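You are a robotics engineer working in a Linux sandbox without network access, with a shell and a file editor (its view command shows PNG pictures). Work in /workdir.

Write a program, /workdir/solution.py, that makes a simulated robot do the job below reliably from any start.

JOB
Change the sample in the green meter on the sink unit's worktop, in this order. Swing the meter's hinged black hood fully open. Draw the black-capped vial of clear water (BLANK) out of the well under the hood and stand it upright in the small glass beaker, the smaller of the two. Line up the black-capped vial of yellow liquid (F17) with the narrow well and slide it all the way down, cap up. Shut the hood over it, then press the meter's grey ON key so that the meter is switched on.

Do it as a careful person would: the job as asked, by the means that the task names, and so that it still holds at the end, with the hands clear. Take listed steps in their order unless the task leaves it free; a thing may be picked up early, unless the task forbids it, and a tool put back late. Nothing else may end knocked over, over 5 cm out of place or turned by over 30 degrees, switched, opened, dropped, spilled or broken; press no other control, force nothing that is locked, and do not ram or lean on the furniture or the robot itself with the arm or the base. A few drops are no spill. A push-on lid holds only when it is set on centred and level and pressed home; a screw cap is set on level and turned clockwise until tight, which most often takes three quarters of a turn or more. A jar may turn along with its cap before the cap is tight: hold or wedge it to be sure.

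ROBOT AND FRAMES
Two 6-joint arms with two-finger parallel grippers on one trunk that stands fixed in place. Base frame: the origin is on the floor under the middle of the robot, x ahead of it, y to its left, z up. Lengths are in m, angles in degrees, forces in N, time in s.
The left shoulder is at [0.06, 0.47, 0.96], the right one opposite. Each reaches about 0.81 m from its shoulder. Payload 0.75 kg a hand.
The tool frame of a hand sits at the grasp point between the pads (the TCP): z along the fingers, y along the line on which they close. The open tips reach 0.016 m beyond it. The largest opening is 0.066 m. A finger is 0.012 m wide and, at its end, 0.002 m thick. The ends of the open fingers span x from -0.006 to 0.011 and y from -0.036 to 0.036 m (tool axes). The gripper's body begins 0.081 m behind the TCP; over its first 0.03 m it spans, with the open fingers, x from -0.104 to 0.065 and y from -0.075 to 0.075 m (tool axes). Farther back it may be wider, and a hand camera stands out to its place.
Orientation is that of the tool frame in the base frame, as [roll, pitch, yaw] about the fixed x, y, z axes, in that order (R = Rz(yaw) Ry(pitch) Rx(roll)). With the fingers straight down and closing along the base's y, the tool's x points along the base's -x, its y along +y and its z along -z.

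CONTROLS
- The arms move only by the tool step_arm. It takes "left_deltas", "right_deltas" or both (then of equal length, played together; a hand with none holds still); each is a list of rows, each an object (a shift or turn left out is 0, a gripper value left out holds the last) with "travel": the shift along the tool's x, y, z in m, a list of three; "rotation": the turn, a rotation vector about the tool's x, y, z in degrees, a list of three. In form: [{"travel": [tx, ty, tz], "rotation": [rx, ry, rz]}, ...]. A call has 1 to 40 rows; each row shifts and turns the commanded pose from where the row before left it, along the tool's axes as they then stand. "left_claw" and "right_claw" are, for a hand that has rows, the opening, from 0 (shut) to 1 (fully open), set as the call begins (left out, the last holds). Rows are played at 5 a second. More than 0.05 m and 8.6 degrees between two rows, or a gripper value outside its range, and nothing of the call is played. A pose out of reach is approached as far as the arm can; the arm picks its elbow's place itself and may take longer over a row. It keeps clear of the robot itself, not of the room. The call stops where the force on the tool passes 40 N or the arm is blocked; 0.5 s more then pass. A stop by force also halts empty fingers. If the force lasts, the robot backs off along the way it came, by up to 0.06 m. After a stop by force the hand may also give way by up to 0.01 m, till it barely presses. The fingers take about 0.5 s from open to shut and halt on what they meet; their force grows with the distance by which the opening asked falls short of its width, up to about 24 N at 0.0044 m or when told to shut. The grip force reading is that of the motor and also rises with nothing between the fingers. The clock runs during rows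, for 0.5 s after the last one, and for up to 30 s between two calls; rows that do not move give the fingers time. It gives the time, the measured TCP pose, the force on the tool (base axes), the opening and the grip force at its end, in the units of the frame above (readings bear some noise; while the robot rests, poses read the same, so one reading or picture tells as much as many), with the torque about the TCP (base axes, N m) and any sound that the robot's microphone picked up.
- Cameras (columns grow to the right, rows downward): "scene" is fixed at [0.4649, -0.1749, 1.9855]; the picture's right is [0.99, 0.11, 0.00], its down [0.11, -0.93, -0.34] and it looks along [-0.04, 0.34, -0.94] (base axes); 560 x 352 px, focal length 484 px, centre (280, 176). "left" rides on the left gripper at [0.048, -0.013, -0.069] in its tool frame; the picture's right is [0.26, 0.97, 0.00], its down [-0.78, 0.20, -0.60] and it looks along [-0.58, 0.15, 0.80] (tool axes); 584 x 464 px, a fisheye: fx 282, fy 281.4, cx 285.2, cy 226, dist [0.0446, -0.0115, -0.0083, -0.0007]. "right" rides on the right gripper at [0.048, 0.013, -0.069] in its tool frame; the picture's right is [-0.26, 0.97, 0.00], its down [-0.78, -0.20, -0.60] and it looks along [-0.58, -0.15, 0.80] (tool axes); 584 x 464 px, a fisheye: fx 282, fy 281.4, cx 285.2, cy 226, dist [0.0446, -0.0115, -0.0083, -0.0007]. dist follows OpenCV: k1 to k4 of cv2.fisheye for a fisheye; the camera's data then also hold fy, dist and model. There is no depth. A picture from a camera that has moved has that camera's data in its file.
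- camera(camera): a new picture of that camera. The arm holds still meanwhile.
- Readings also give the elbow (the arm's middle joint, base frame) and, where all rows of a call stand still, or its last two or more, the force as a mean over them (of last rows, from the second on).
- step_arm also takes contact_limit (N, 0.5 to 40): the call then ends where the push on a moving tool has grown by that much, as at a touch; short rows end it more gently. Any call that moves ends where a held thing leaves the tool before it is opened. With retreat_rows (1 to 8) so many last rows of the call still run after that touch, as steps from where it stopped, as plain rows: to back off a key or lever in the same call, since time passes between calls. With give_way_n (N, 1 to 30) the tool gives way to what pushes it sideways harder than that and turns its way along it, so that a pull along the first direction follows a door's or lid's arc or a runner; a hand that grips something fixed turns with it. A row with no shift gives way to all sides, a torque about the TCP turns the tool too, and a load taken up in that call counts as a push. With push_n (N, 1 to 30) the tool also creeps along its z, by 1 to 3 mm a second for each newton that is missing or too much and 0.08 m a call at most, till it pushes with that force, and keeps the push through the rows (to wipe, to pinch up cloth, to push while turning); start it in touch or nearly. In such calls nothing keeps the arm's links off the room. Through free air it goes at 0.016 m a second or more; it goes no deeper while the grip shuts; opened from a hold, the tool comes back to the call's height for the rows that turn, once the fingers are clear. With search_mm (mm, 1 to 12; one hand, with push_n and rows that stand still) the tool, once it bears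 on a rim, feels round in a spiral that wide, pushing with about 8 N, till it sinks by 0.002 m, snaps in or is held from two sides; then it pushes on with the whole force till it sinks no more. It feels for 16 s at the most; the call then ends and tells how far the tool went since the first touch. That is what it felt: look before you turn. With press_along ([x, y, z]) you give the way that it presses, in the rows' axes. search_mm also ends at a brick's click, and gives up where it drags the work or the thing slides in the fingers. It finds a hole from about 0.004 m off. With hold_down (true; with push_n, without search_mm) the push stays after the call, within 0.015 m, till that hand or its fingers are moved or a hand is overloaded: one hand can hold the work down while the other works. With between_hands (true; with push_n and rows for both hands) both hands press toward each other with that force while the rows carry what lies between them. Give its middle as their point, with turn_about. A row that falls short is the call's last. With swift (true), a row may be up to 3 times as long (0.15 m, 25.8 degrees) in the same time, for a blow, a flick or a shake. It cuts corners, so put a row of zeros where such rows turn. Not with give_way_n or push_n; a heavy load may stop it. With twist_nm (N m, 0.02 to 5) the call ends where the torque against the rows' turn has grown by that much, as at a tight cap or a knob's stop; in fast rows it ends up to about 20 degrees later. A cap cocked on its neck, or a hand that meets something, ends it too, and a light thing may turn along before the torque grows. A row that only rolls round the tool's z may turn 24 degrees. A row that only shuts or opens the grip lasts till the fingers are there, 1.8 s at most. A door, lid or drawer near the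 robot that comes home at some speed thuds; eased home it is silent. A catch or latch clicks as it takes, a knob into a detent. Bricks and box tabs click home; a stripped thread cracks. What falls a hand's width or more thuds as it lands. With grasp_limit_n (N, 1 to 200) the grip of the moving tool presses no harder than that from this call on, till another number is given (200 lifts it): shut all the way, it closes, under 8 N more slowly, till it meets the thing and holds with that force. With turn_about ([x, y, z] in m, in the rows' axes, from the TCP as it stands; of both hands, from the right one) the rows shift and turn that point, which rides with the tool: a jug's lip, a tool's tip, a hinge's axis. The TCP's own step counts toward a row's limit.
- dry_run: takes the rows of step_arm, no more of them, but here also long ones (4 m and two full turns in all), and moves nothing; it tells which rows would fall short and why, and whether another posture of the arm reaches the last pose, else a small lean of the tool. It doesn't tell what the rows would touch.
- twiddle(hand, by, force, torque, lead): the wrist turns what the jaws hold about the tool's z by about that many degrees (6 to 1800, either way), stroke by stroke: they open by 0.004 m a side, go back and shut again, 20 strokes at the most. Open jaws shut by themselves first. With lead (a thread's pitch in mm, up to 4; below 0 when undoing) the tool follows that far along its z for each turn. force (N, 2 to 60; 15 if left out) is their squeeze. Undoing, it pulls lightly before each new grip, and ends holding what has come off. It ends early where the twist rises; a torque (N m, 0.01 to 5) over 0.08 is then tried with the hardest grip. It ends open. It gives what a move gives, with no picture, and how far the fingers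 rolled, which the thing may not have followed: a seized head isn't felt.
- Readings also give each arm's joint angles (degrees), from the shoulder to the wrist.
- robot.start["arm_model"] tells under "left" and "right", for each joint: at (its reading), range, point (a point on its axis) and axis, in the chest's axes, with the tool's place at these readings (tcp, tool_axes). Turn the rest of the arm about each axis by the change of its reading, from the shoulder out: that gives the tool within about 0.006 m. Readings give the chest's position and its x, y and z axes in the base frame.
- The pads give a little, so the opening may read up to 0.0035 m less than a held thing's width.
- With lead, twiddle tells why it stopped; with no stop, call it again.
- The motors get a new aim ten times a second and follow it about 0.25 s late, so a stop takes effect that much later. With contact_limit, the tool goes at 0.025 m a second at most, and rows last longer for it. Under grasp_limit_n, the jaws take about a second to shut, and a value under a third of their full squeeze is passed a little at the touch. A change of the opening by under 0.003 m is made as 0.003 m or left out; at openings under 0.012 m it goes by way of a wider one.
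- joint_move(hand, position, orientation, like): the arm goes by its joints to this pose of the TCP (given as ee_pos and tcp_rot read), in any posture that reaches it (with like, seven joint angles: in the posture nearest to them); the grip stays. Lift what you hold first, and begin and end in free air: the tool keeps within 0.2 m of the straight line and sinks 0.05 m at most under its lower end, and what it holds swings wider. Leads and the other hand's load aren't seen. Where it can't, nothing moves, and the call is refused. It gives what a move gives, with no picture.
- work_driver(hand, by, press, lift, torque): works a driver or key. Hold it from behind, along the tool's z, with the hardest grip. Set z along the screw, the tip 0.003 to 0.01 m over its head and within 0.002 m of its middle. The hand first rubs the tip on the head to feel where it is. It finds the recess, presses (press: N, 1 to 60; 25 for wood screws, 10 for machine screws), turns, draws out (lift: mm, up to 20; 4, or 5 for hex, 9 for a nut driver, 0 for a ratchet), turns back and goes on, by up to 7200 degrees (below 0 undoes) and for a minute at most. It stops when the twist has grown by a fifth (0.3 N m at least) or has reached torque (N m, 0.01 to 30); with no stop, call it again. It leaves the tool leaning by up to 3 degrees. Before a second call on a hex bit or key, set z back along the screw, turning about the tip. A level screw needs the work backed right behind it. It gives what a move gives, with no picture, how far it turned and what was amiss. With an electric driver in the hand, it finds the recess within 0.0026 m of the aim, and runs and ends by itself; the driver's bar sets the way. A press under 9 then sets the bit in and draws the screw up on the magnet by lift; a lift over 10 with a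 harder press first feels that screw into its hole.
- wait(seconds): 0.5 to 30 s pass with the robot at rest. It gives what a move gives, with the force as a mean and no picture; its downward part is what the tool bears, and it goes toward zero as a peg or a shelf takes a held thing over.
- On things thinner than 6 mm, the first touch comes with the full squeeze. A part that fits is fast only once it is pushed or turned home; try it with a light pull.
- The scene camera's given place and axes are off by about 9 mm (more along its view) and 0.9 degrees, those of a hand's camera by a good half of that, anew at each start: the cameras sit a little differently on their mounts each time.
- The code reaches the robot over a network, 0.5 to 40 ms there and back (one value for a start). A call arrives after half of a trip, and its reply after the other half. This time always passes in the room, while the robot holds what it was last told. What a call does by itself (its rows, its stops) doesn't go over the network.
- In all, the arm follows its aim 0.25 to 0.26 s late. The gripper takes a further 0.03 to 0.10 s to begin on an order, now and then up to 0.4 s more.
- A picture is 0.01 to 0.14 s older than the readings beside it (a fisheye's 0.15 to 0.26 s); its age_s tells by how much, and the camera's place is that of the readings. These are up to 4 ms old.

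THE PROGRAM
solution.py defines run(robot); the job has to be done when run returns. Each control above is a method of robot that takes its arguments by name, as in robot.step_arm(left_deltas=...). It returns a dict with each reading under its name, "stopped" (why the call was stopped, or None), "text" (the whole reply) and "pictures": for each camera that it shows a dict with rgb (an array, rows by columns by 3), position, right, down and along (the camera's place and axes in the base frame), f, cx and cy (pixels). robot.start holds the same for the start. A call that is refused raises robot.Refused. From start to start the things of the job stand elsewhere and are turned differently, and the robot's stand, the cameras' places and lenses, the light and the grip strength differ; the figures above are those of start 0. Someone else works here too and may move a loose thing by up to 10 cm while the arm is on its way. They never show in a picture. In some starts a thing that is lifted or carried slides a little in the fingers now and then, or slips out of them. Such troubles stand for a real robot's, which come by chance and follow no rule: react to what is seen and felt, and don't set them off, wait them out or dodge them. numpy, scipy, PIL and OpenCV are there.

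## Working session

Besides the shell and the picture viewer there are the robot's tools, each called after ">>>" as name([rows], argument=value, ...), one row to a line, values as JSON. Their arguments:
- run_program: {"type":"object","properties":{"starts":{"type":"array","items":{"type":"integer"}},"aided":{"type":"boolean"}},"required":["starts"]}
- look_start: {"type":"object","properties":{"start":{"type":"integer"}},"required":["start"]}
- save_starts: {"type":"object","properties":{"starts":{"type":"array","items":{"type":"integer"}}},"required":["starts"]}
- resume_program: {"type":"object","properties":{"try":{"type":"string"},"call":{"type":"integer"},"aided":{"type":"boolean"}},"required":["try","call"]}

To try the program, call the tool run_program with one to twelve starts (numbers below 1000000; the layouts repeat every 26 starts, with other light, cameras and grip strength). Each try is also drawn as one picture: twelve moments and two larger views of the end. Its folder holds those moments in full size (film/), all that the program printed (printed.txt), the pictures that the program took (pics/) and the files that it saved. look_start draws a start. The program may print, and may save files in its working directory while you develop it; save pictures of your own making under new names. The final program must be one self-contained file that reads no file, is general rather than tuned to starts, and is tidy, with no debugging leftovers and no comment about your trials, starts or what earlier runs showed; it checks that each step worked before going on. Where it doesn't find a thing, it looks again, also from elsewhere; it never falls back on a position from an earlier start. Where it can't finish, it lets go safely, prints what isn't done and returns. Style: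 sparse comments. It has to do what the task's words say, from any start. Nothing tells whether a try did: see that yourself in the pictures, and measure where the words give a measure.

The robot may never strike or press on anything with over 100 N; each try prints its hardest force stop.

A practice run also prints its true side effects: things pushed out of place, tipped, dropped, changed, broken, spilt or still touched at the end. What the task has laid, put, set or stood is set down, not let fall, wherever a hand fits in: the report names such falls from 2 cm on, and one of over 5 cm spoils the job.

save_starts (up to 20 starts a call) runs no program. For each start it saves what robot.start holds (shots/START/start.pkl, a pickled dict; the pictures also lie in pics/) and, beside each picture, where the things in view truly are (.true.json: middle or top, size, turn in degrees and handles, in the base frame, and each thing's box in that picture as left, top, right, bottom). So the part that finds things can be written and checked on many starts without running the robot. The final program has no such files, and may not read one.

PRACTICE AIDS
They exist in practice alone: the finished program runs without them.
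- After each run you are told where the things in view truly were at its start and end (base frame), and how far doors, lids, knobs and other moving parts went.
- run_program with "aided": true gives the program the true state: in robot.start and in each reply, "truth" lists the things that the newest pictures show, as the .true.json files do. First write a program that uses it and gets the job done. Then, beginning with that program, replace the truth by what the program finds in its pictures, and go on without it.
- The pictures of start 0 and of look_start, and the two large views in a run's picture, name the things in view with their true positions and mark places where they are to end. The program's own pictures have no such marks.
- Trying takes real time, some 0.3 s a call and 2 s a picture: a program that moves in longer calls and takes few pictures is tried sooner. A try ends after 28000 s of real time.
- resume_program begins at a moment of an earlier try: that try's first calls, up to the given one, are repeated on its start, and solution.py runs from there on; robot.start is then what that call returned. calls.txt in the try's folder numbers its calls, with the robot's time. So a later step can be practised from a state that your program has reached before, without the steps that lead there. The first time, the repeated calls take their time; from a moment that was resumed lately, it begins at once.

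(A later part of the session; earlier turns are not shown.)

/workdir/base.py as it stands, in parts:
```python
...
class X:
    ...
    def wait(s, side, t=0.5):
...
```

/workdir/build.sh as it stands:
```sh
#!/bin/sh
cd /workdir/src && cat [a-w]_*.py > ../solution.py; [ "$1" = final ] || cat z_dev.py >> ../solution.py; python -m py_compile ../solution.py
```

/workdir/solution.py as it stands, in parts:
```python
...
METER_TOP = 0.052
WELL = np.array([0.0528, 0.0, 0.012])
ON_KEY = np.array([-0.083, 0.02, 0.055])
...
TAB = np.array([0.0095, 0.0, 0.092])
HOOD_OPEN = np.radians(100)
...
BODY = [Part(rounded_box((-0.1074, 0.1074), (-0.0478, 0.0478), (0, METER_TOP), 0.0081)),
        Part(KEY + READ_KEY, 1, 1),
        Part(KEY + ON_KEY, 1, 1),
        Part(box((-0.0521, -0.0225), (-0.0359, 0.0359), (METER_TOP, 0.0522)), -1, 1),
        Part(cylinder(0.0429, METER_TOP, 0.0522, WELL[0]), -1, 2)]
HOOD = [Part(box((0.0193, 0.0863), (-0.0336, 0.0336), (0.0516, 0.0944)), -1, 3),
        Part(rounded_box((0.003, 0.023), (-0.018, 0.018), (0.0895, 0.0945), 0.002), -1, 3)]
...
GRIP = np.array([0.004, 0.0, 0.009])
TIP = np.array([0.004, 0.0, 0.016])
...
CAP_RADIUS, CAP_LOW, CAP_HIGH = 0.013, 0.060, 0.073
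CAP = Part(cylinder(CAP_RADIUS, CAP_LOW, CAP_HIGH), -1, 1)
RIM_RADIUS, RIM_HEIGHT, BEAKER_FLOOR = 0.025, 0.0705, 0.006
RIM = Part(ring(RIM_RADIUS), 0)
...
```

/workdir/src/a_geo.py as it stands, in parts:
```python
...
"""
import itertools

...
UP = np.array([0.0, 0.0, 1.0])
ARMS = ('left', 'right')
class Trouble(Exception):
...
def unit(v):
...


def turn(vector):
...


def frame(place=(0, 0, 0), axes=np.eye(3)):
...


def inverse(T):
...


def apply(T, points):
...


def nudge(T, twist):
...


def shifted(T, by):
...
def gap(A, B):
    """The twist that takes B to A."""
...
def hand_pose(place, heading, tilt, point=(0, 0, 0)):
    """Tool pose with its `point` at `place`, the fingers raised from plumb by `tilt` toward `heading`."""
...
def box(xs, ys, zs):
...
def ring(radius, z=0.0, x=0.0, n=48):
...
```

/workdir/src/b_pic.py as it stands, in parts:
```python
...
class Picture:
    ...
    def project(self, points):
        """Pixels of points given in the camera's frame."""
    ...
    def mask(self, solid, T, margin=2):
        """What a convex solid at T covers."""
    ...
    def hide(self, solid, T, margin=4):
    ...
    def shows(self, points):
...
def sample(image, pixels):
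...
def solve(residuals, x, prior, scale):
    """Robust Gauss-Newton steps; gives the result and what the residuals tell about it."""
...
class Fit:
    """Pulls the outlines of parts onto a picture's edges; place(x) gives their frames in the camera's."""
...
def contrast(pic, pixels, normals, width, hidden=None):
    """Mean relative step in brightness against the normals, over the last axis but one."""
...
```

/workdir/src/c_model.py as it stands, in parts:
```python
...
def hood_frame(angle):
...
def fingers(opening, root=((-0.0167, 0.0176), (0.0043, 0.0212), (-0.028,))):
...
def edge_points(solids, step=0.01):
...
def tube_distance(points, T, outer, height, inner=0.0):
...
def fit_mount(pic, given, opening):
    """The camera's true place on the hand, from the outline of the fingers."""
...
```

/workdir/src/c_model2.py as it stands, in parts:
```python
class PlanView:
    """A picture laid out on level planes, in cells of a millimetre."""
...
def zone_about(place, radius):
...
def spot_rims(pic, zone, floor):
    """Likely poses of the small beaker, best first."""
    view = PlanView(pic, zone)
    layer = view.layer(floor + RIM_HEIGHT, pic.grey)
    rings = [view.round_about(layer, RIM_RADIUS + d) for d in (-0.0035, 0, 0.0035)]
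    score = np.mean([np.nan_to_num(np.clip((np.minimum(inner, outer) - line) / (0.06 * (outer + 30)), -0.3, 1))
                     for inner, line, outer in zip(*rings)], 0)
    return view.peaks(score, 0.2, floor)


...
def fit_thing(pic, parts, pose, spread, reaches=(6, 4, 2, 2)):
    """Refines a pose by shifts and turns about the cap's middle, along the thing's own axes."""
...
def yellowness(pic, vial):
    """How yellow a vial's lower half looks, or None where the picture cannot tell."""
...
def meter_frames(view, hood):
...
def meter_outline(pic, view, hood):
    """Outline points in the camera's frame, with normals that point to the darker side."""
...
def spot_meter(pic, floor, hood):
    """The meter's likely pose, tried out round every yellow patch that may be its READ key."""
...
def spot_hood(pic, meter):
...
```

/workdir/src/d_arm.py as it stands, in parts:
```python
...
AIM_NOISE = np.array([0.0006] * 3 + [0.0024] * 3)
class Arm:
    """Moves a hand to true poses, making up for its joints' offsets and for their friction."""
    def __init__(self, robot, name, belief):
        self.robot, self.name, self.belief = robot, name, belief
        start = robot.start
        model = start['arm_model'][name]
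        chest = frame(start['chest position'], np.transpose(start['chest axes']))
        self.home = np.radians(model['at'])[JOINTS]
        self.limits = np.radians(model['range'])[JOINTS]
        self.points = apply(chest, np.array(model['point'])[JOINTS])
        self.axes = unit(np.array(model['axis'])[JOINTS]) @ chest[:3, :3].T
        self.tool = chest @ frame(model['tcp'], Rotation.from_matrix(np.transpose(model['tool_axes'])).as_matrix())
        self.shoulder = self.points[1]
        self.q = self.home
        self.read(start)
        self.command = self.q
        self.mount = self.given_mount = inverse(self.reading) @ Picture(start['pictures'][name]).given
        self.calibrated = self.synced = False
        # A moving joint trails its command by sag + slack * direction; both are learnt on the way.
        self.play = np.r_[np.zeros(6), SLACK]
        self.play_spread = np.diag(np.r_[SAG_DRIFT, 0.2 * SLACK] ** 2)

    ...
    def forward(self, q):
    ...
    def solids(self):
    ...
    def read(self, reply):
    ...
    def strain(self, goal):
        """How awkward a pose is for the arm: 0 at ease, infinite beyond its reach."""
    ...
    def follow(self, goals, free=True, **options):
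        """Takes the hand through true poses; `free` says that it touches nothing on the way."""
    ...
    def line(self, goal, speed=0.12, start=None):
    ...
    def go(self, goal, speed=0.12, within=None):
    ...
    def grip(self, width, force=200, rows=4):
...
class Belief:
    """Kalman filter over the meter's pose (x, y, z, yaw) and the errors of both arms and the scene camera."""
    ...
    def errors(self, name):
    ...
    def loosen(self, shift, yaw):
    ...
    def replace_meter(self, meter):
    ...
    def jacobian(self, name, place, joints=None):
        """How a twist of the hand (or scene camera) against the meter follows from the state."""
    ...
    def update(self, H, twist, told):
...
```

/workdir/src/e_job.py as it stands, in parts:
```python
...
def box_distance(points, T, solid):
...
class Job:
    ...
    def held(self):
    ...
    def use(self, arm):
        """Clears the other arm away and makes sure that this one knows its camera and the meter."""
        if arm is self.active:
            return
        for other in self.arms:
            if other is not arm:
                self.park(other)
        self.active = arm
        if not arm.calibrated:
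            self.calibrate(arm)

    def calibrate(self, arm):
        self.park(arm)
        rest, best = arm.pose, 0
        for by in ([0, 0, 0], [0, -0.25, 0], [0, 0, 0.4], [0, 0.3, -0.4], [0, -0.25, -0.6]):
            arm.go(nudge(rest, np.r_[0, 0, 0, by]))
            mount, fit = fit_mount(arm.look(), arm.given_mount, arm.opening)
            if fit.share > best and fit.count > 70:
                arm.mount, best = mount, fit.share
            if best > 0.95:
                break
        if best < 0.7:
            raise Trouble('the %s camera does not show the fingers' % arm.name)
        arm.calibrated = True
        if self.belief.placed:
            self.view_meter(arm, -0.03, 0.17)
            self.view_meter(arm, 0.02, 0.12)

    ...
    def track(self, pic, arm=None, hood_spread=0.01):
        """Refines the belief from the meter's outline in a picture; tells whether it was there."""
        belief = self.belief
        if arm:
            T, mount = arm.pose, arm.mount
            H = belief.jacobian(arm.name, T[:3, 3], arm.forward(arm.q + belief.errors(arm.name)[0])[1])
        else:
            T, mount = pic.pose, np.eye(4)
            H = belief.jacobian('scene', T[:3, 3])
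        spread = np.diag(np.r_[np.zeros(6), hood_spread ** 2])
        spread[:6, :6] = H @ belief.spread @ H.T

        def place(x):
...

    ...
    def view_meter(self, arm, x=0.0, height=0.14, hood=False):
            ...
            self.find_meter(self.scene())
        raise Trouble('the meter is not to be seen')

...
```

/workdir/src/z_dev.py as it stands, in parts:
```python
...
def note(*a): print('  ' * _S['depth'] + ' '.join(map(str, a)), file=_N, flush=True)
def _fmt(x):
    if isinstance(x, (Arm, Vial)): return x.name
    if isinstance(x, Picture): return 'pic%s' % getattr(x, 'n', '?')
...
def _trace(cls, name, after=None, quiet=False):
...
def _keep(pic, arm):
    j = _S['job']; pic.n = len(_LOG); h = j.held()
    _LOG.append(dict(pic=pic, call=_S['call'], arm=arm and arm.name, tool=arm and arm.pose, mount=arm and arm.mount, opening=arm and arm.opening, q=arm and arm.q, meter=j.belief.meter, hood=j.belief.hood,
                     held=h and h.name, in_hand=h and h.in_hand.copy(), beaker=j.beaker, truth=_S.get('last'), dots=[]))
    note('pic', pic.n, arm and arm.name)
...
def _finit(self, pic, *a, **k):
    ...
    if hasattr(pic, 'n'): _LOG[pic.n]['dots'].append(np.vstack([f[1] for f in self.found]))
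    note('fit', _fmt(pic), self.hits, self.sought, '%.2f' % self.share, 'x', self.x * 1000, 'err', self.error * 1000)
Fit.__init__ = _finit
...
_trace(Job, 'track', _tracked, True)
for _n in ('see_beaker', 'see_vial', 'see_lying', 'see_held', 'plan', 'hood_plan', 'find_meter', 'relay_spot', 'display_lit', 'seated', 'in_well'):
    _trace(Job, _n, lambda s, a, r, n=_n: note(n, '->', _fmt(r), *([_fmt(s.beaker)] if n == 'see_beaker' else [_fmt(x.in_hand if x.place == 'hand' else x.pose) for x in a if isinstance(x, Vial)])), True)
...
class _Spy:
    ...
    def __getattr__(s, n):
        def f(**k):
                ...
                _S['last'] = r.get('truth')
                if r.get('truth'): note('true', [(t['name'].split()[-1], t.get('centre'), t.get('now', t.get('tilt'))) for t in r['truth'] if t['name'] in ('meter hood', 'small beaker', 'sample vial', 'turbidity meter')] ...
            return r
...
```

View /workdir/v/a.png

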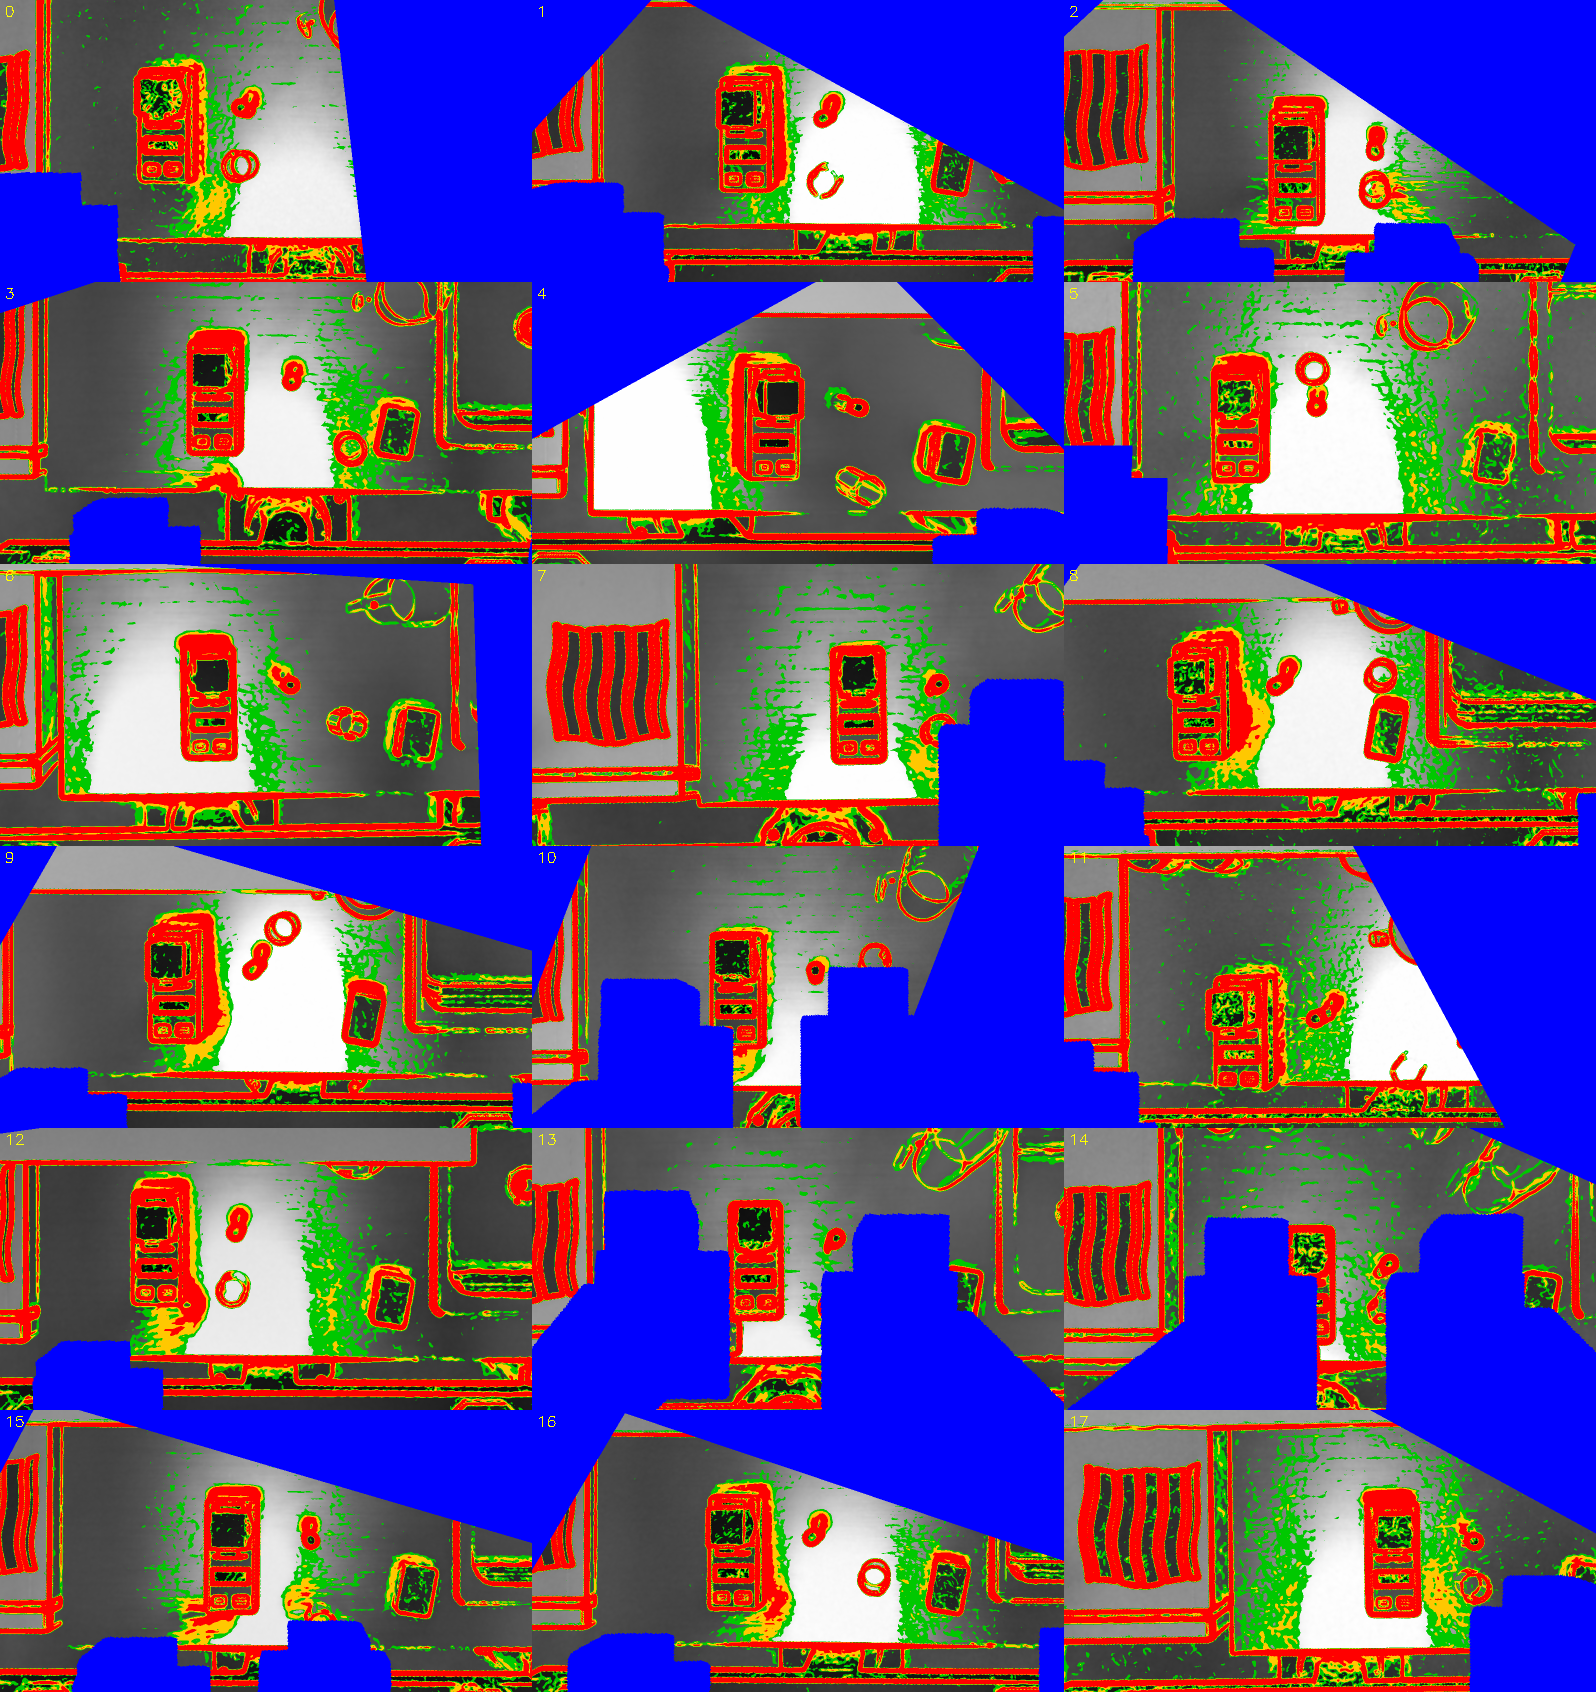

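```bash
cd /workdir && cat > src/e_bench.py <<'E'
# ---------------------------------------------------------------- what stands where

WORK_ZONE = [(0.22, 0.72), (-0.5, 0.5)]
STANDING = (0.008, 0.008, 0.002, 0, 0, 0)
HANGING = (0.0015, 0.0005, 0.004, 0.015, 0.04, 0)


class Again(Exception):
    """Something is not as the plan needs it."""


class Thing:
    """Its place is one of: worktop, well, beaker, hand, lost."""

    def __init__(self, name, parts, place):
        self.name, self.parts, self.place = name, parts, place
        self.pose = self.in_hand = self.tilt = None

    @property
    def foot(self):
        return self.pose[:3, 3]


class Bench:
    """Keeps track of the things, and moves the hands about between them."""

    def __init__(self, robot):
        self.robot = robot
        self.belief = Belief()
        self.arms = [Arm(robot, name, self.belief) for name in ARMS]
        self.active = None
        self.beaker = Thing('the small beaker', [RIM], 'lost')
        self.blank = Thing('the BLANK vial', [CAP], 'well')
        self.sample = Thing('the F17 vial', [CAP, LIQUID], 'lost')
        self.vials = [self.blank, self.sample]
        self.clutter = None

    def at(self, point):
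        return apply(self.belief.meter, point)

    @property
    def floor(self):
        return self.belief.x[2]

    def vial_in(self, place):
        return next((vial for vial in self.vials if vial.place == place), None)

    def pose_of(self, thing):
        return frame(self.at(WELL)) if thing.place == 'well' else thing.pose

    # ------------------------------------------------------------ keeping clear

    def clearance(self, points, skip=()):
        gaps = [points[:, 2].min() - self.floor + 0.01]
        if self.belief.placed:
            gaps.append(box_distance(points, self.belief.meter, CASE.solid))
            gaps += [box_distance(points, self.belief.meter @ hood_frame(self.belief.hood), part.solid) for part in HOOD]
        if self.beaker not in skip and self.beaker.pose is not None:
            gaps.append(tube_distance(points, self.beaker.pose, RIM_RADIUS + 0.003, BEAKER_FLOOR + CAP_HIGH))
        for vial in self.vials:
            if vial not in skip and vial.place in ('well', 'worktop'):
                gaps.append(tube_distance(points, self.pose_of(vial), CAP_RADIUS, CAP_HIGH))
        return min(gaps)

    def load(self, arm):
        """Points all over the hand and what it holds."""
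        vial = self.vial_in('hand') if arm is self.active else None
        return np.vstack([arm.cloud(arm.opening)] + ([apply(vial.in_hand, VIAL)] if vial else []))

    def way(self, arm, goal, speed):
        """The shortest of a few ways to a pose that keeps clear of the things."""
        cloud, start = self.load(arm), arm.pose
        wanted = min(0.02, *[0.8 * self.clearance(apply(T, cloud)) for T in (start, goal)])
        middle = nudge(start, gap(goal, start) / 2)
        inward = unit((arm.shoulder - middle[:3, 3]) * [1, 1, 0])
        detours = [[shifted(T, up * UP + back * inward) for T in stops]
                   for up, back in ((0.02, 0), (0.03, 0.02), (0, 0.05), (0.05, 0.06), (0.09, 0.05), (0.1, 0.12))
                   for stops in ([middle], [start, goal])]
        best, most = None, -np.inf
        for detour in [[]] + detours:
            if most < wanted and all(np.isfinite(arm.strain(T)) for T in detour):
                path = [T for a, b in zip([start] + detour, detour + [goal]) for T in arm.line(b, speed, a)]
                room = min(self.clearance(apply(T, cloud)) for T in path)
                if room > most:
                    best, most = path, room
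        return best

    def travel(self, arm, goal, speed=0.15):
        for _ in range(3):
            stopped = arm.follow(self.way(arm, goal, speed))
            self.check_grip()
            if not stopped:
                return
            speed /= 2
        raise Again

    def check_grip(self):
        vial = self.vial_in('hand')
        if vial:
            vial.pose = self.active.pose @ vial.in_hand
            if self.active.opening < 0.015:
                vial.place = 'lost'
                raise Again

    def park(self, arm):
        goal = hand_pose(arm.shoulder + [0.3, 0, 0.19], 0, 45)
        if not arm.synced and arm.pose[2, 3] > self.floor + 0.2 and not self.vial_in('hand'):
            with contextlib.suppress(self.robot.Refused):
                arm.swing(goal)
        if np.abs(gap(goal, arm.pose)).max() > 0.08:
            self.travel(arm, goal, 0.2)

    def use(self, arm):
        """Clears the other arm away and makes sure that this one knows its camera and the meter."""
        if arm is not self.active:
            for other in self.arms:
                self.park(other)
            self.active = arm
        if not arm.calibrated:
            self.calibrate(arm)
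        if self.belief.placed and not arm.oriented:
            self.view_meter(arm, -0.03, 0.17)
            self.view_meter(arm, 0.02, 0.12)
            arm.oriented = True

    def calibrate(self, arm):
        rest, best = arm.pose, 0
        for by in ([0, 0, 0], [0, -0.25, 0], [0, 0, 0.4], [0, 0.3, -0.4], [0, -0.25, -0.6]):
            arm.go(nudge(rest, np.r_[0, 0, 0, by]))
            mount, fit = fit_mount(arm.look(), arm.given_mount, arm.opening)
            if fit.share > best and fit.count > 70:
                arm.mount, best = mount, fit.share
            if best > 0.95:
                break
        if best < 0.7:
            raise Trouble('the %s camera does not show the fingers' % arm.name)
        arm.calibrated = True

    # ------------------------------------------------------------ taking pictures

    def scene(self):
        pic = Picture(self.robot.camera(camera='scene')['pictures']['scene'])
        pic.pose = nudge(pic.given, self.belief.errors('scene')[0])
        for arm in self.arms:
            for solid in arm.solids():
                pic.hide(solid, np.eye(4), 1)
        return pic

    def look(self, arm):
        """A picture from the hand; a held vial is measured in it and then masked out."""
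        pic, vial = arm.look(), self.vial_in('hand')
        if vial:
            self.check_grip()
            fits = []
            for slide in (0, -0.004, 0.004, -0.008):
                if not fits or fits[-1][1].share < 0.8:
                    fits.append(fit_thing(pic, vial.parts, vial.pose @ frame(slide * UP), HANGING, (9, 5, 3, 2)))
            pose, fit = max(fits, key=lambda pair: pair[1].count)
            if fit.share > 0.4 and fit.count >= 12:
                vial.pose, vial.in_hand = pose, inverse(arm.pose) @ pose
            pic.hide(VIAL, vial.pose)
        return pic

    def view(self, arm, target, height, swivel=0):
        """A picture from about `height` over the target."""
        heading = arm.heading(target) + swivel
        ahead = turn(np.radians(heading) * UP)[:, 0]
        cloud, best, least = self.load(arm), None, np.inf
        for back, rise, tilt in itertools.product(np.arange(0, 0.36, 0.04), (0, 0.03, 0.06), (15, 25, 35, 45)):
            goal = hand_pose(target + (height + rise) * UP - back * ahead, heading, tilt)
            sight = apply(inverse(goal @ arm.mount), target)
            cost = ((np.arctan2(sight[1], sight[2]) + 0.4) / 0.12) ** 2 + 12 * back + 20 * rise + abs(tilt - 22) / 20
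            if cost < least and self.clearance(apply(goal, cloud)) > 0.025:
                cost += 2 * arm.strain(goal)
                if cost < least:
                    best, least = goal, cost
        if best is None:
            raise Again
        self.travel(arm, best)
        return self.look(arm)

    # ------------------------------------------------------------ the meter

    def track(self, pic, arm=None, hood_spread=0.01):
        """Refines the belief from the meter's outline in a picture; tells whether it was there."""
        belief = self.belief
        if arm:
            T, mount = arm.pose, arm.mount
            H = belief.jacobian(arm.name, T[:3, 3], arm.forward(arm.q + belief.errors(arm.name)[0])[1])
        else:
            T, mount = pic.pose, np.eye(4)
            H = belief.jacobian('scene', T[:3, 3])
        spread = np.diag(np.r_[np.zeros(6), hood_spread ** 2])
        spread[:6, :6] = H @ belief.spread @ H.T

        def place(x):
            return meter_frames(inverse(nudge(T, x) @ mount) @ belief.meter, belief.hood + x[6])
        fit = Fit(pic, BODY + HOOD, place, spread, (9, 5, 3, 2))
        if fit.share < 0.6 and np.sqrt(np.trace(spread[:3, :3])) > 0.004:
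            points, normals = meter_outline(pic, place(np.zeros(7))[0], belief.hood)
            swings = Rotation.from_rotvec(box(*[np.arange(-0.22, 0.22, 0.01)] * 2, [0])).as_matrix()
            swing = swings[np.argmax(contrast(pic, pic.project(points @ swings), normals, 3))]
            start = np.r_[gap(pic.pose @ frame(axes=swing) @ inverse(mount), T), 0]
            fit = Fit(pic, BODY + HOOD, place, spread, (14, 9, 5, 3, 2, 2), start)
        surprise = fit.x[:6] @ np.linalg.solve(spread[:6, :6] + np.diag(AIM_NOISE ** 2), fit.x[:6])
        if fit.count < 50 or fit.share < 0.5 or surprise > 60:
            return False
        told = fit.told[:6, :6] - np.outer(fit.told[:6, 6], fit.told[6, :6]) / (fit.told[6, 6] + hood_spread ** -2)
        belief.update(H, fit.x[:6], told)
        belief.hood += fit.x[6] * (hood_spread > 0.02)
        pic.pose = arm.pose @ mount if arm else nudge(pic.given, belief.errors('scene')[0])
        return True

    def see_meter(self, pic, arm=None, hood_spread=0.01):
        """Tracks the meter where it was, near there, or wherever the picture shows it."""
        belief = self.belief
        before = belief.x.copy(), belief.spread.copy()
        if belief.placed:
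            for _ in range(2):
                if self.track(pic, arm, hood_spread):
                    return True
                belief.loosen(0.015, 0.08)
        meter = spot_meter(pic, self.floor, belief.hood)
        if meter is not None:
            belief.replace_meter(meter)
            if self.track(pic, arm, hood_spread):
                belief.placed = True
                return True
        belief.x, belief.spread = before
        return False

    def view_meter(self, arm, x=0.02, height=0.13, hood=False):
        """Looks at the meter from above; with `hood`, measures how far that is open."""
        for side, rise in ((0, 0), (0.04, 0.05), (-0.04, 0.05), (0, 0.1)):
            pic = self.view(arm, self.at([x, side, METER_TOP]), height + rise)
            if hood:
                self.belief.hood = spot_hood(pic, self.belief.meter)
            if self.see_meter(pic, arm, 0.05 if hood else 0.01):
                return pic
            self.see_meter(self.scene())
        raise Trouble('the meter is not to be seen')

    def display_lit(self, pic):
        pixels = pic.pixels(self.at(box(np.linspace(-0.048, -0.028, 12), np.linspace(-0.03, 0.03, 30), [0.053])))
        case = pic.pixels(self.at(box((-0.064, -0.061), np.linspace(-0.03, 0.03, 9), [METER_TOP])))
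        return np.percentile(sample(pic.grey, pixels), 90) > np.median(sample(pic.grey, case))

    def in_well(self, pic, vial):
        """Whether the vial's glass shows over the well, light against the black disc."""
        pose = frame(self.at(WELL))
        glass = pic.pixels(apply(pose, box((-0.004, 0.004), (-0.004, 0.004), np.arange(0.028, 0.056, 0.003))))
        free = sample(np.maximum(pic.hidden, pic.mask(CAP.solid, pose)), glass) == 0
        disc = np.median(sample(pic.grey, pic.pixels(self.at(ring(0.034, METER_TOP, WELL[0])))))
        if free.sum() < 4 or np.median(sample(pic.grey, glass[free])) < 1.6 * disc + 6:
            return False
        tint = np.max(sample(pic.yellow, glass[free]) / (sample(pic.grey, glass[free]) + 20))
        return (tint > 0.12) == (vial is self.sample)

    # ------------------------------------------------------------ vials and beaker

    def confirm(self, pic, thing, pose):
        """Fits a standing thing near a likely pose, and takes note of it if it is there."""
        parts = thing.parts if pic.dist else thing.parts[:1]
        pose, fit = fit_thing(pic, parts, pose, STANDING, (9, 5, 3, 2) if pic.dist else (4, 2, 2))
        if fit.count < (14 if pic.dist else 7) or fit.share < (0.4 if pic.dist else 0.3):
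            return False
        if thing is not self.beaker:
            tint = yellowness(pic, pose) if pic.dist else None
            if fit.share < 0.5 or (tint is not None and (tint > 0.1) != (thing is self.sample)):
                return False
        thing.pose, thing.place = pose, 'worktop'
        return True

    def see(self, pic, thing, zone):
        """Searches a zone of the worktop for a thing that stands there."""
        others = [other for other in self.vials + [self.beaker]
                  if other is not thing and other.place == 'worktop']
        for pose in (spot_rims if thing is self.beaker else spot_caps)(pic, zone, self.floor):
            middle = apply(pose, [0.03 * UP])
            if (box_distance(middle, self.belief.meter, CASE.solid) > 0.008
                    and all(np.linalg.norm(other.foot - pose[:3, 3]) > 0.022 for other in others)
                    and self.confirm(pic, thing, pose)):
                return True
        return False

    def refresh(self):
        """Checks with the scene camera whether things have been moved, and where the worktop is bare."""
        pic = self.scene()
        self.see_meter(pic)
        for thing in (self.beaker, self.sample, self.blank):
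            old = thing.pose
            if thing.place == 'worktop' and pic.shows(apply(old, RIM.solid)).all():
                if self.see(pic, thing, zone_about(old[:3, 3], 0.012)):
                    thing.pose = old
                else:
                    self.see(pic, thing, zone_about(old[:3, 3], 0.13))
        steps = np.hypot(*np.gradient(np.log(cv2.GaussianBlur(pic.grey, (0, 0), 0.8) + 20)))
        layer = PlanView(pic, WORK_ZONE).layer(self.floor, steps)
        self.clutter = np.where(np.isnan(layer), True if self.clutter is None else self.clutter, layer > 0.04)
        return pic

    def sweep(self):
        """Pictures from both hands that together cover the work zone."""
        for arm in self.arms:
            side = np.sign(arm.shoulder[1])
            self.use(arm)
            for x, y in ((0.45, 0.25), (0.42, 0.05), (0.55, 0.12), (0.5, -0.08)):
                with contextlib.suppress(Again):
                    yield self.view(arm, np.array([x, side * y, self.floor + 0.05]), 0.19), arm

    def survey(self):
        for arm in self.arms:
            self.park(arm)
        pic = self.refresh()
        if not self.belief.placed:
            if not any(self.see_meter(*shot) for shot in self.sweep()):
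                raise Trouble('the meter is not to be found')
            pic = self.refresh()
        for thing in (self.sample, self.beaker):
            if not self.see(pic, thing, WORK_ZONE):
                self.search(thing)

    def search(self, thing):
        for arm in self.arms:
            self.park(arm)
        if not (self.see(self.refresh(), thing, WORK_ZONE)
                or any(self.see(pic, thing, WORK_ZONE) for pic, _ in self.sweep())):
            raise Trouble('%s is not to be found' % thing.name)

    def locate(self, arm, thing):
        """Looks for a standing thing near where it was, from one side after another."""
        last = thing.foot
        left = turn(np.radians(arm.heading(last)) * UP)[:, 1]
        for side, height in ((0, 0.12), (0.06, 0.17), (-0.06, 0.17)):
            pic = self.view(arm, last + RIM_HEIGHT * UP + side * left, height)
            self.track(pic, arm)
            if self.see(pic, thing, zone_about(last, 0.03)) or self.see(pic, thing, zone_about(last, 0.14)):
                return pic
        thing.place = 'lost'
        raise Again

    def free_spots(self):
        """Bare places on the worktop, within the span of the things that stand on it."""
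        known = np.vstack([self.at(CASE.solid)] + [thing.foot for thing in self.vials + [self.beaker]
                                                   if thing.place == 'worktop'])
        low, high = known.min(0) + [0.05, -0.04, 0], known.max(0)
        room = cv2.distanceTransform(1 - self.clutter.astype(np.uint8), cv2.DIST_L2, 3) * PlanView.CELL
        for spot in box(np.arange(low[0], high[0], 0.025), np.arange(low[1], high[1], 0.025), [self.floor]):
            cell = np.round((spot[:2] - np.min(WORK_ZONE, 1)) / PlanView.CELL).astype(int) + PlanView.BORDER
            if (room[tuple(np.clip(cell, 0, np.array(room.shape) - 1))] > 0.03
                    and self.clearance(spot + [0.03 * UP]) > 0.039):
                yield spot


E
cat > src/f_job.py <<'E'
# ---------------------------------------------------------------- the job

HOLD = 0.0685
CARRY = 0.085
RELAY_COST = 4
PINCH = np.array([0.004, 0.0, 0.0135])
TILTS = (30, 35, 25, 40, 45, 50, 55, 60)
SWIVELS = (0, -12, 12, -25, 25, -40, 40, -60, 60)
MOUTHS = {'well': METER_TOP - WELL[2], 'beaker': RIM_HEIGHT - BEAKER_FLOOR, 'worktop': 0.0}


def withdrawn(pose, by):
    return shifted(pose, -by * pose[:3, 2])


def first_of(options):
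    return min(options, key=lambda option: option[0], default=(np.inf, None, None))


class Job(Bench):
    # ------------------------------------------------------------ planning

    def foot(self, goal):
        """Where a vial's foot comes to stand in the well, in the beaker or on a spot."""
        place, spot = goal
        return self.at(WELL) if place == 'well' else self.beaker.foot + BEAKER_FLOOR * UP if place == 'beaker' else spot

    def stance(self, arm, tilt, foot, vial):
        """The cost and the best heading of a hand that holds a vial standing at `foot`."""
        skip = [vial] + [self.beaker] * int(np.linalg.norm(foot - self.beaker.foot) < RIM_RADIUS)
        cloud, best = arm.cloud(0.042), (np.inf, None)
        for swivel in SWIVELS:
            heading = arm.heading(foot) + swivel
            low = hand_pose(foot + HOLD * UP, heading, tilt, GRIP)
            cost = (swivel / 40) ** 2 + (max(abs(heading) - 50, 0) / 20) ** 2
            if cost < best[0]:
                cost += max(arm.strain(shifted(low, (self.floor + CARRY - foot[2]) * UP)), arm.strain(low))
            if cost < best[0]:
                room = min(self.clearance(apply(T, cloud), skip) for T in (low, withdrawn(low, 0.05)))
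                best = first_of([best, (cost + (np.inf if room < 0.005 else (max(0.02 - room, 0) / 0.008) ** 2), heading)])
        return best

    def plan(self, vial, place):
        """The arm, tilt and goal of a vial's next move: its place, or a free spot where the grip is changed."""
        grips = {(arm, tilt): (max(tilt - 30, 0) / 12) ** 2 + 0.1 * (tilt < 30) + 0.5 * (arm is not self.active)
                 for arm in self.arms for tilt in TILTS}

        def costs(foot, keys):
            return {grip: self.stance(*grip, foot, vial)[0] for grip in keys}
        if vial.place == 'hand':
            take = {(self.active, vial.tilt): 0}
            grips.update(take)
        else:
            take = {grip: cost + grips[grip] for grip, cost in costs(self.pose_of(vial)[:3, 3], grips).items()}
        leave = costs(self.foot((place, None)), grips)
        best = first_of((take[grip] + leave[grip], grip, (place, None)) for grip in take)
        if best[0] > RELAY_COST:
            firsts = sorted(take, key=take.get)[:4]
            seconds = sorted(grips, key=lambda grip: grips[grip] + leave[grip])[:3]
            for spot in self.free_spots():
                here = costs(spot, {*firsts, *seconds})
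                onward = RELAY_COST + min(grips[grip] + leave[grip] + here[grip] for grip in seconds)
                best = first_of([best] + [(take[grip] + here[grip] + onward, grip, ('worktop', spot)) for grip in firsts])
        if not np.isfinite(best[0]):
            raise Trouble('%s cannot be brought to the %s' % (vial.name, place))
        return *best[1], best[2]

    # ------------------------------------------------------------ vials

    def pick(self, arm, tilt, vial):
        heading = self.stance(arm, tilt, self.pose_of(vial)[:3, 3], vial)[1]
        if heading is None:
            raise Again

        def grasp():
            return hand_pose(self.pose_of(vial)[:3, 3] + HOLD * UP, heading, tilt, GRIP)

        def check():
            pic = arm.look()
            if not (self.track(pic, arm) if vial.place == 'well' else self.confirm(pic, vial, vial.pose)):
                self.travel(arm, withdrawn(grasp(), 0.06))
                raise Again
        arm.grip(0.042)
        self.travel(arm, withdrawn(grasp(), 0.05))
        check()
        arm.go(withdrawn(grasp(), 0.022), 0.06)
        check()
        arm.go(grasp(), 0.04, 0.0012)
        if vial.place != 'well':
            check()
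        if not 0.021 < arm.grip(0, 20) < 0.029:
            arm.grip(0.042)
            arm.go(withdrawn(grasp(), 0.05), 0.06)
            raise Again
        vial.in_hand = inverse(arm.pose) @ frame(self.pose_of(vial)[:3, 3], turn(np.radians(heading) * UP))
        vial.in_hand[1, 3] = 0
        rise = self.floor + CARRY - self.pose_of(vial)[2, 3]
        vial.place, vial.tilt = 'hand', tilt
        arm.follow(arm.line(shifted(arm.pose, rise * UP), 0.05), free=False)
        self.look(arm)

    def put(self, arm, vial, goal):
        place = goal[0]
        heading = self.stance(arm, vial.tilt, self.foot(goal), vial)[1]
        axes, mouth = turn(np.radians(heading) * UP), MOUTHS[place]

        def over(height):
            return frame(self.foot(goal) + axes @ [0.003 * (place == 'beaker'), 0, height], axes) @ inverse(vial.in_hand)

        def check():
            pic = self.look(arm)
            if place == 'well' and not self.track(pic, arm):
                self.view_meter(arm)
                raise Again
            if place == 'beaker' and not self.confirm(pic, self.beaker, self.beaker.pose):
                self.locate(arm, self.beaker)
                raise Again

        def lower(height, speed):
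            """Tells whether the vial's foot has got down that far."""
            arm.follow(arm.line(over(height), speed), free=False)
            self.look(arm)
            return vial.foot[2] - self.foot(goal)[2] - height < 0.004
        self.travel(arm, over(mouth + 0.015 if mouth else CARRY), 0.1)
        check()
        for height in (0.006, 0.004):
            arm.go(over(mouth + height), 0.04, 0.0008 if place == 'well' else 0.002)
            check()
        bottom = -0.001
        if place == 'beaker':
            tips = edge_points(fingers(0.031), 0.002)
            bottom = next((height for height in np.arange(-0.001, 0.008, 0.001) if tube_distance(
                apply(over(height), tips), self.beaker.pose, 0.03, RIM_HEIGHT, RIM_RADIUS - 0.001) > 0.001), 0.008)
        if mouth and not (lower(mouth - 0.006, 0.02) and lower(bottom + 0.006, 0.04)):
            arm.follow(arm.line(over(mouth + 0.012), 0.04), free=False)
            raise Again
        lower(bottom, 0.02)
        arm.grip(0.031 if place == 'beaker' else 0.038)
        vial.place = 'lost'
        arm.go(withdrawn(shifted(arm.pose, 0.018 * UP), 0.002), 0.04)
        arm.go(withdrawn(arm.pose, 0.025), 0.06)
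        self.whereabouts(arm.look(), vial)

    def whereabouts(self, pic, vial):
        """Tells whether the picture shows where a vial that has left the hand stands."""
        near_well = np.linalg.norm((vial.foot - self.at(WELL))[:2]) < 0.03
        if near_well and self.vial_in('well') is None and self.in_well(pic, vial):
            vial.place = 'well'
            return True
        if self.confirm(pic, vial, vial.pose) or self.see(pic, vial, zone_about(vial.foot, 0.15)):
            if np.linalg.norm((vial.foot - self.beaker.foot)[:2]) < RIM_RADIUS:
                vial.place = 'beaker'
            return True
        return False

    def recover(self, vial):
        arm = self.active
        self.robot.wait(seconds=2)
        arm.go(shifted(arm.pose, 0.03 * UP))
        arm.grip(0.066)
        last = np.r_[vial.foot[:2], self.floor + 0.04]
        for swivel, height in ((0, 0.14), (30, 0.18), (-30, 0.18)):
            pic = self.view(arm, last, height, swivel)
            self.track(pic, arm)
            if self.whereabouts(pic, vial):
                return
        self.search(vial)

    def bring(self, vial, place):
        for _ in range(24):
            if vial.place == place:
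                return
            with contextlib.suppress(Again):
                if vial.place == 'lost':
                    self.recover(vial)
                    continue
                if self.beaker.place == 'lost':
                    self.search(self.beaker)
                self.refresh()
                arm, tilt, goal = self.plan(vial, place)
                if vial.place == 'hand':
                    self.put(arm, vial, goal)
                    continue
                self.use(arm)
                if goal[0] == 'beaker':
                    self.locate(arm, self.beaker)
                if vial.place == 'well':
                    self.view_meter(arm)
                else:
                    self.locate(arm, vial)
                if self.plan(vial, place)[0] is arm:
                    self.pick(arm, self.plan(vial, place)[1], vial)
        raise Trouble('%s does not get into the %s' % (vial.name, place))

    # ------------------------------------------------------------ hood and key

    def hood_plan(self):
        best = (np.inf, None, None)
        for arm, swivel, shut, wide in itertools.product(self.arms, (0, -8, 8, -16, 16), (50, 40), range(45, 75, 5)):
            cost = (swivel / 8) ** 2 + (50 - shut) / 20 + ((wide - 48) / 14) ** 2 + 0.5 * (arm is not self.active)
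            for angle in (HOOD_OPEN, 0, HOOD_OPEN / 2):
                if cost < best[0]:
                    cost += arm.strain(self.tab_pose(angle, swivel, shut, wide)) / 2
            best = first_of([best, (cost, arm, (swivel, shut, wide))])
        if best[1] is None:
            raise Trouble('the hood is out of reach')
        return best[1:]

    def tab_pose(self, angle, swivel, shut, wide):
        tilt = shut + (wide - shut) * angle / HOOD_OPEN
        return hand_pose(self.at(apply(hood_frame(angle), TAB)), np.degrees(self.belief.x[3]) + swivel, tilt, PINCH)

    def lead_hood(self, arm, end, grasp):
        """Pinches the hood's tab from its sides and leads it round the hinge."""
        start = self.belief.hood
        away = self.belief.meter[:3, :3] @ unit(np.array([-1, 0, 0.7 + 0.4 * start]))
        arm.grip(0.05)
        for distance, speed in ((0.04, 0.15), (0.012, 0.05)):
            self.travel(arm, shifted(self.tab_pose(start, *grasp), distance * away), speed)
            if not self.track(arm.look(), arm):
                raise Again
        arm.go(self.tab_pose(start, *grasp), 0.04, 0.001)
        if arm.grip(0, 6, 3) > 0.03:
            angles = np.linspace(start, end, 4 + int(16 * abs(end - start)))[1:]
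            arm.follow([self.tab_pose(angle, *grasp) for angle in angles], free=False)
            self.belief.hood = np.clip(end, 0, HOOD_OPEN)
        arm.grip(0.05)
        arm.go(withdrawn(shifted(arm.pose, 0.005 * UP), 0.03))
        self.belief.loosen(0.003, 0.02)

    def swing_hood(self, goal):
        for attempt in range(7):
            with contextlib.suppress(Again):
                self.use(self.hood_plan()[0])
                self.view_meter(self.active, hood=True)
                if abs(self.belief.hood - goal) < np.radians(2 + 0.3 * attempt):
                    return
                arm, grasp = self.hood_plan()
                if arm is self.active:
                    self.lead_hood(arm, goal + np.radians(4 if goal else -2.5), grasp)
        raise Trouble('the hood does not follow')

    def press_key(self, arm, tilt, depth):
        def over_key(height):
            return hand_pose(self.at(ON_KEY) + height * UP, arm.heading(self.at(ON_KEY)), tilt, TIP)
        arm.grip(0, 8)
        for height, speed in ((0.04, 0.15), (0.015, 0.06)):
            self.travel(arm, over_key(height), speed)
            if not self.track(arm.look(), arm):
                raise Again
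        arm.go(over_key(0.007), 0.05, 0.0015)
        arm.follow(arm.line(over_key(-depth), 0.02), free=False)
        arm.follow(arm.line(over_key(0.03), 0.08), free=False)

    def switch_on(self):
        for attempt in range(6):
            key = self.at(ON_KEY) + 0.04 * UP
            cost, arm, tilt = first_of(
                (arm.strain(hand_pose(key, arm.heading(key), tilt, TIP)) + tilt / 20 + (arm is not self.active), arm, tilt)
                for arm in self.arms for tilt in (10, 20, 30, 40, 50))
            if not np.isfinite(cost):
                raise Trouble('the ON key is out of reach')
            with contextlib.suppress(Again):
                self.use(arm)
                if self.display_lit(self.view_meter(arm, -0.03, 0.12)):
                    return
                self.press_key(arm, tilt, 0.004 + 0.0007 * attempt)
        raise Trouble('the display stays dark')

    def finish(self):
        for arm in self.arms:
            self.park(arm)


def run(robot):
    job = Job(robot)
    steps = [('find the things', job.survey),
             ('open the hood', lambda: job.swing_hood(HOOD_OPEN)),
             ('stand the BLANK vial in the beaker', lambda: job.bring(job.blank, 'beaker')),
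             ('slide the F17 vial into the well', lambda: job.bring(job.sample, 'well')),
             ('shut the hood', lambda: job.swing_hood(0.0)),
             ('switch the meter on', job.switch_on)]
    for k, (_, step) in enumerate(steps):
        try:
            step()
        except (Trouble, Again, robot.Refused) as trouble:
            print('Stopped: %s. Not done: %s.' % (trouble, ', '.join(name for name, _ in steps[k:])))
            break
    job.finish()
E
rm src/e_job.py
sed -i 's/^import itertools/import contextlib\nimport itertools/' src/a_geo.py
sed -i 's/self.calibrated = self.synced = False/self.calibrated = self.oriented = self.synced = False/' src/d_arm.py
python - <<'E'
s=open('/workdir/src/z_dev.py').read()
s=s.replace("(Arm, Vial)","(Arm, Thing)").replace("h = j.held()","h = j.vial_in('hand')").replace("beaker=j.beaker,","beaker=j.beaker.pose,")
a=s.index("for _n in ('see_beaker'"); b=s.index("_J0 =")
s=s[:a]+'''def _where(x):
    if x.place == 'hand': return 'in_hand %s %.1f' % (np.round(apply(inverse(x.in_hand), GRIP) * 1000, 1), np.degrees(np.arctan2(-x.in_hand[0, 2], -x.in_hand[2, 2])))
    return '%s %s' % (x.place, _fmt(x.pose))
for _n in ('see', 'confirm', 'plan', 'hood_plan', 'see_meter', 'display_lit', 'in_well', 'whereabouts', 'see_lying', 'lying_plan'):
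    _trace(Job, _n, lambda s, a, r, n=_n: note(n, '->', _fmt(r), *[x.name[4:] + ' ' + _where(x) for x in a if isinstance(x, Thing)]), True)
_trace(Job, 'look', lambda s, a, r: s.vial_in('hand') and note(_where(s.vial_in('hand'))), True)
for _n in ('survey', 'calibrate', 'view_meter', 'locate', 'swing_hood', 'lead_hood', 'switch_on', 'press_key', 'pick', 'put', 'bring', 'recover', 'search', 'pick_lying', 'finish', 'refresh', 'lay'):
    _trace(Job, _n)
'''+s[b:]
s=s.replace("note('fit', _fmt(pic), self.hits, self.sought, '%.2f' % self.share,","note('fit', _fmt(pic), self.hits, self.sought, '%.2f' % self.share, *(['sur %.0f' % (self.x[:6] @ np.linalg.solve(a[2][:6, :6] + np.diag(AIM_NOISE ** 2), self.x[:6]))] if len(self.x) == 7 else []),")
s=s.replace("[(t['name'].split()[-1], t.get('centre'), t.get('now', t.get('tilt')))","[(t['name'].split()[-1], t.get('centre'), t.get('now', t.get('tilt')))")
open('/workdir/src/z_dev.py','w').write(s)
E
./build.sh; cat > t11.py <<'E'
from lib import *
from truth import load
class R:
    def camera(s,camera): return {'pictures':s.start['pictures']}
for s in (map(int,sys.argv[1:]) if sys.argv[1:] else range(40)):
    d,T=load(s); r=R(); r.start=d; j=Job(r); t0=time.time()
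    for a in j.arms: a.solids=lambda: []
    pic=j.refresh(); ok=[j.belief.placed,j.see(pic,j.sample,WORK_ZONE),j.see(pic,j.beaker,WORK_ZONE)]
    if not all(ok): print(s,ok); continue
    m=np.array(T['meter power key']['centre'][:2])+[0.0825,-0.02]
    e=j.belief.x[:2]-m
    eb=j.beaker.foot[:2]-e-T['small beaker']['centre'][:2]; es=j.sample.foot[:2]-e-m-[0.033,-0.15]
    print(s,'err',eb*1000,es*1000,end=' ')
    if s>25: print(); continue
    j.belief.x[:4]=*m,0.91,0; j.beaker.pose=frame(np.r_[T['small beaker']['centre'][:2],0.91]); j.sample.pose=frame([*(m+[0.033,-0.15]),0.91]); t1=time.time()
    a,g=j.hood_plan(); j.active=a; j.belief.hood=HOOD_OPEN
    for v,place in ((j.blank,'beaker'),(j.sample,'well')):
        for _ in range(3):
            try: arm,tilt,goal=j.plan(v,place)
            except Trouble as e: print(e,end=' '); break
            print(arm.name,tilt,goal[0],'' if goal[1] is None else goal[1][:2],end='| ')
            v.place,v.pose=goal[0],frame(j.foot(goal)); j.active=arm
            if v.place==place: break
    print('t %.1f %.1f'%(t1-t0,time.time()-t1))
E
python t11.py
```

```text
0 err [-0.1  -1.69] [-0.03 -0.43] left 30 beaker | left 40 well | t 1.2 0.8
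1 err [ 0.45 -1.03] [-0.67 -0.17] left 30 beaker | left 30 well | t 1.1 0.8
2 err [ 0.43 -1.  ] [-0.73 -0.98] left 40 beaker | right 35 worktop [ 0.46 -0.02]| left 40 well | t 1.0 2.0
3 err [1.   1.02] [-0.37 -0.09] left 45 beaker | right 35 worktop [ 0.41 -0.  ]| left 35 well | t 1.2 3.4
4 err [-0.56 -1.01] [-0.41 -0.63] left 30 beaker | left 35 well | t 1.3 1.3
5 err [ 0.55 -0.51] [ 0.68 -1.23] left 45 beaker | right 30 worktop [ 0.42 -0.04]| left 40 well | t 1.4 2.7
6 err [-1.32  2.2 ] [-1.55 -0.18] left 45 worktop [ 0.46 -0.02]| right 35 beaker | right 45 worktop [0.46 0.  ]| left 40 well | t 1.0 9.8
7 err [-2.66  1.51] [-0.98 -0.42] left 45 beaker | right 30 worktop [ 0.39 -0.05]| left 40 well | t 1.3 3.8
8 err [ 1.28 -1.82] [ 0.47 -0.44] left 35 beaker | left 40 well | t 1.3 1.2
9 err [-1.09 -1.29] [ 0.75 -1.17] left 45 beaker | left 40 well | t 1.3 1.7
10 err [ 1.57 -0.99] [ 0.37 -1.25] left 35 beaker | left 45 well | t 1.2 0.7
11 err [1.64 1.18] [1.33 0.36] left 35 worktop [0.41 0.  ]| right 35 beaker | left 50 well | t 0.6 6.0
12 err [ 3.09 -0.11] [2.29 0.23] right 35 beaker | right 30 well | t 1.5 0.8
13 err [ 0.31 -0.72] [0.2  0.08] left 30 beaker | left 25 well | t 1.2 1.2
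14 err [-0.2  -2.16] [-0.91 -0.35] left 30 beaker | left 30 well | t 1.4 1.1
15 err [ 4.76 -4.13] [ 1.63 -1.84] left 35 worktop [ 0.41 -0.01]| right 35 beaker | left 30 well | t 1.3 4.3
16 err [ 0.59 -3.11] [ 0.45 -2.45] left 30 worktop [0.41 0.04]| right 50 beaker | left 45 well | t 1.6 5.4
17 err [-1.97 -1.84] [ 0.04 -2.51] left 35 beaker | left 40 well | t 1.3 0.9
18 err [-1.52 -1.23] [ 0.37 -1.59] left 30 beaker | left 35 well | t 1.2 0.9
19 err [-0.16 -0.49] [-0.65 -0.68] left 35 beaker | left 30 well | t 1.0 1.0
20 err [ 2.92 -2.59] [ 2.27 -0.13] left 40 beaker | left 35 well | t 1.2 1.0
21 err [-0.89  0.31] [-0.77 -1.14] left 35 worktop [ 0.41 -0.01]| right 35 beaker | right 40 worktop [ 0.41 -0.01]| left 35 well | t 1.3 4.2
22 err [ 0.66 -1.62] [0.24 0.86] left 35 beaker | left 45 well | t 1.3 1.0
23 err [ 2.42 -2.89] [ 0.51 -1.09] left 30 worktop [ 0.33 -0.01]| right 30 beaker | left 35 well | t 1.3 4.6
24 err [ 1.18 -2.08] [ 0.91 -0.27] left 30 beaker | left 35 well | t 1.1 0.8
25 err [ 0.56 -0.74] [-0.86 -1.32] left 35 beaker | left 30 well | t 1.1 0.8
26 err [ 0.19 -1.09] [ 0.42 -1.92] 
27 err [ 2.27 -1.54] [0.05 0.06] 
28 err [1.03 0.01] [0.29 0.41] 
29 err [-1.92  0.63] [-1.59 -0.76] 
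30 err [ 0.03 -1.28] [ 1.57 -1.53] 
31 err [-1.3   0.96] [-0.64 -0.06] 
32 err [-5.34  1.74] [-2.51 -0.15] 
33 err [-1.14  0.18] [-0.33 -0.61] 
34 err [-0.65 -2.06] [-1.35 -1.87] 
35 err [-1.47  0.24] [-0.29 -0.55] 
36 err [-3.13  3.94] [-4.55 -1.46] 
37 err [ 0.33 -1.07] [-0.66 -1.81] 
38 err [ 3.67 -0.56] [1.34 0.63] 
39 err [-3.15  0.05] [-2.95 -0.47] 
```

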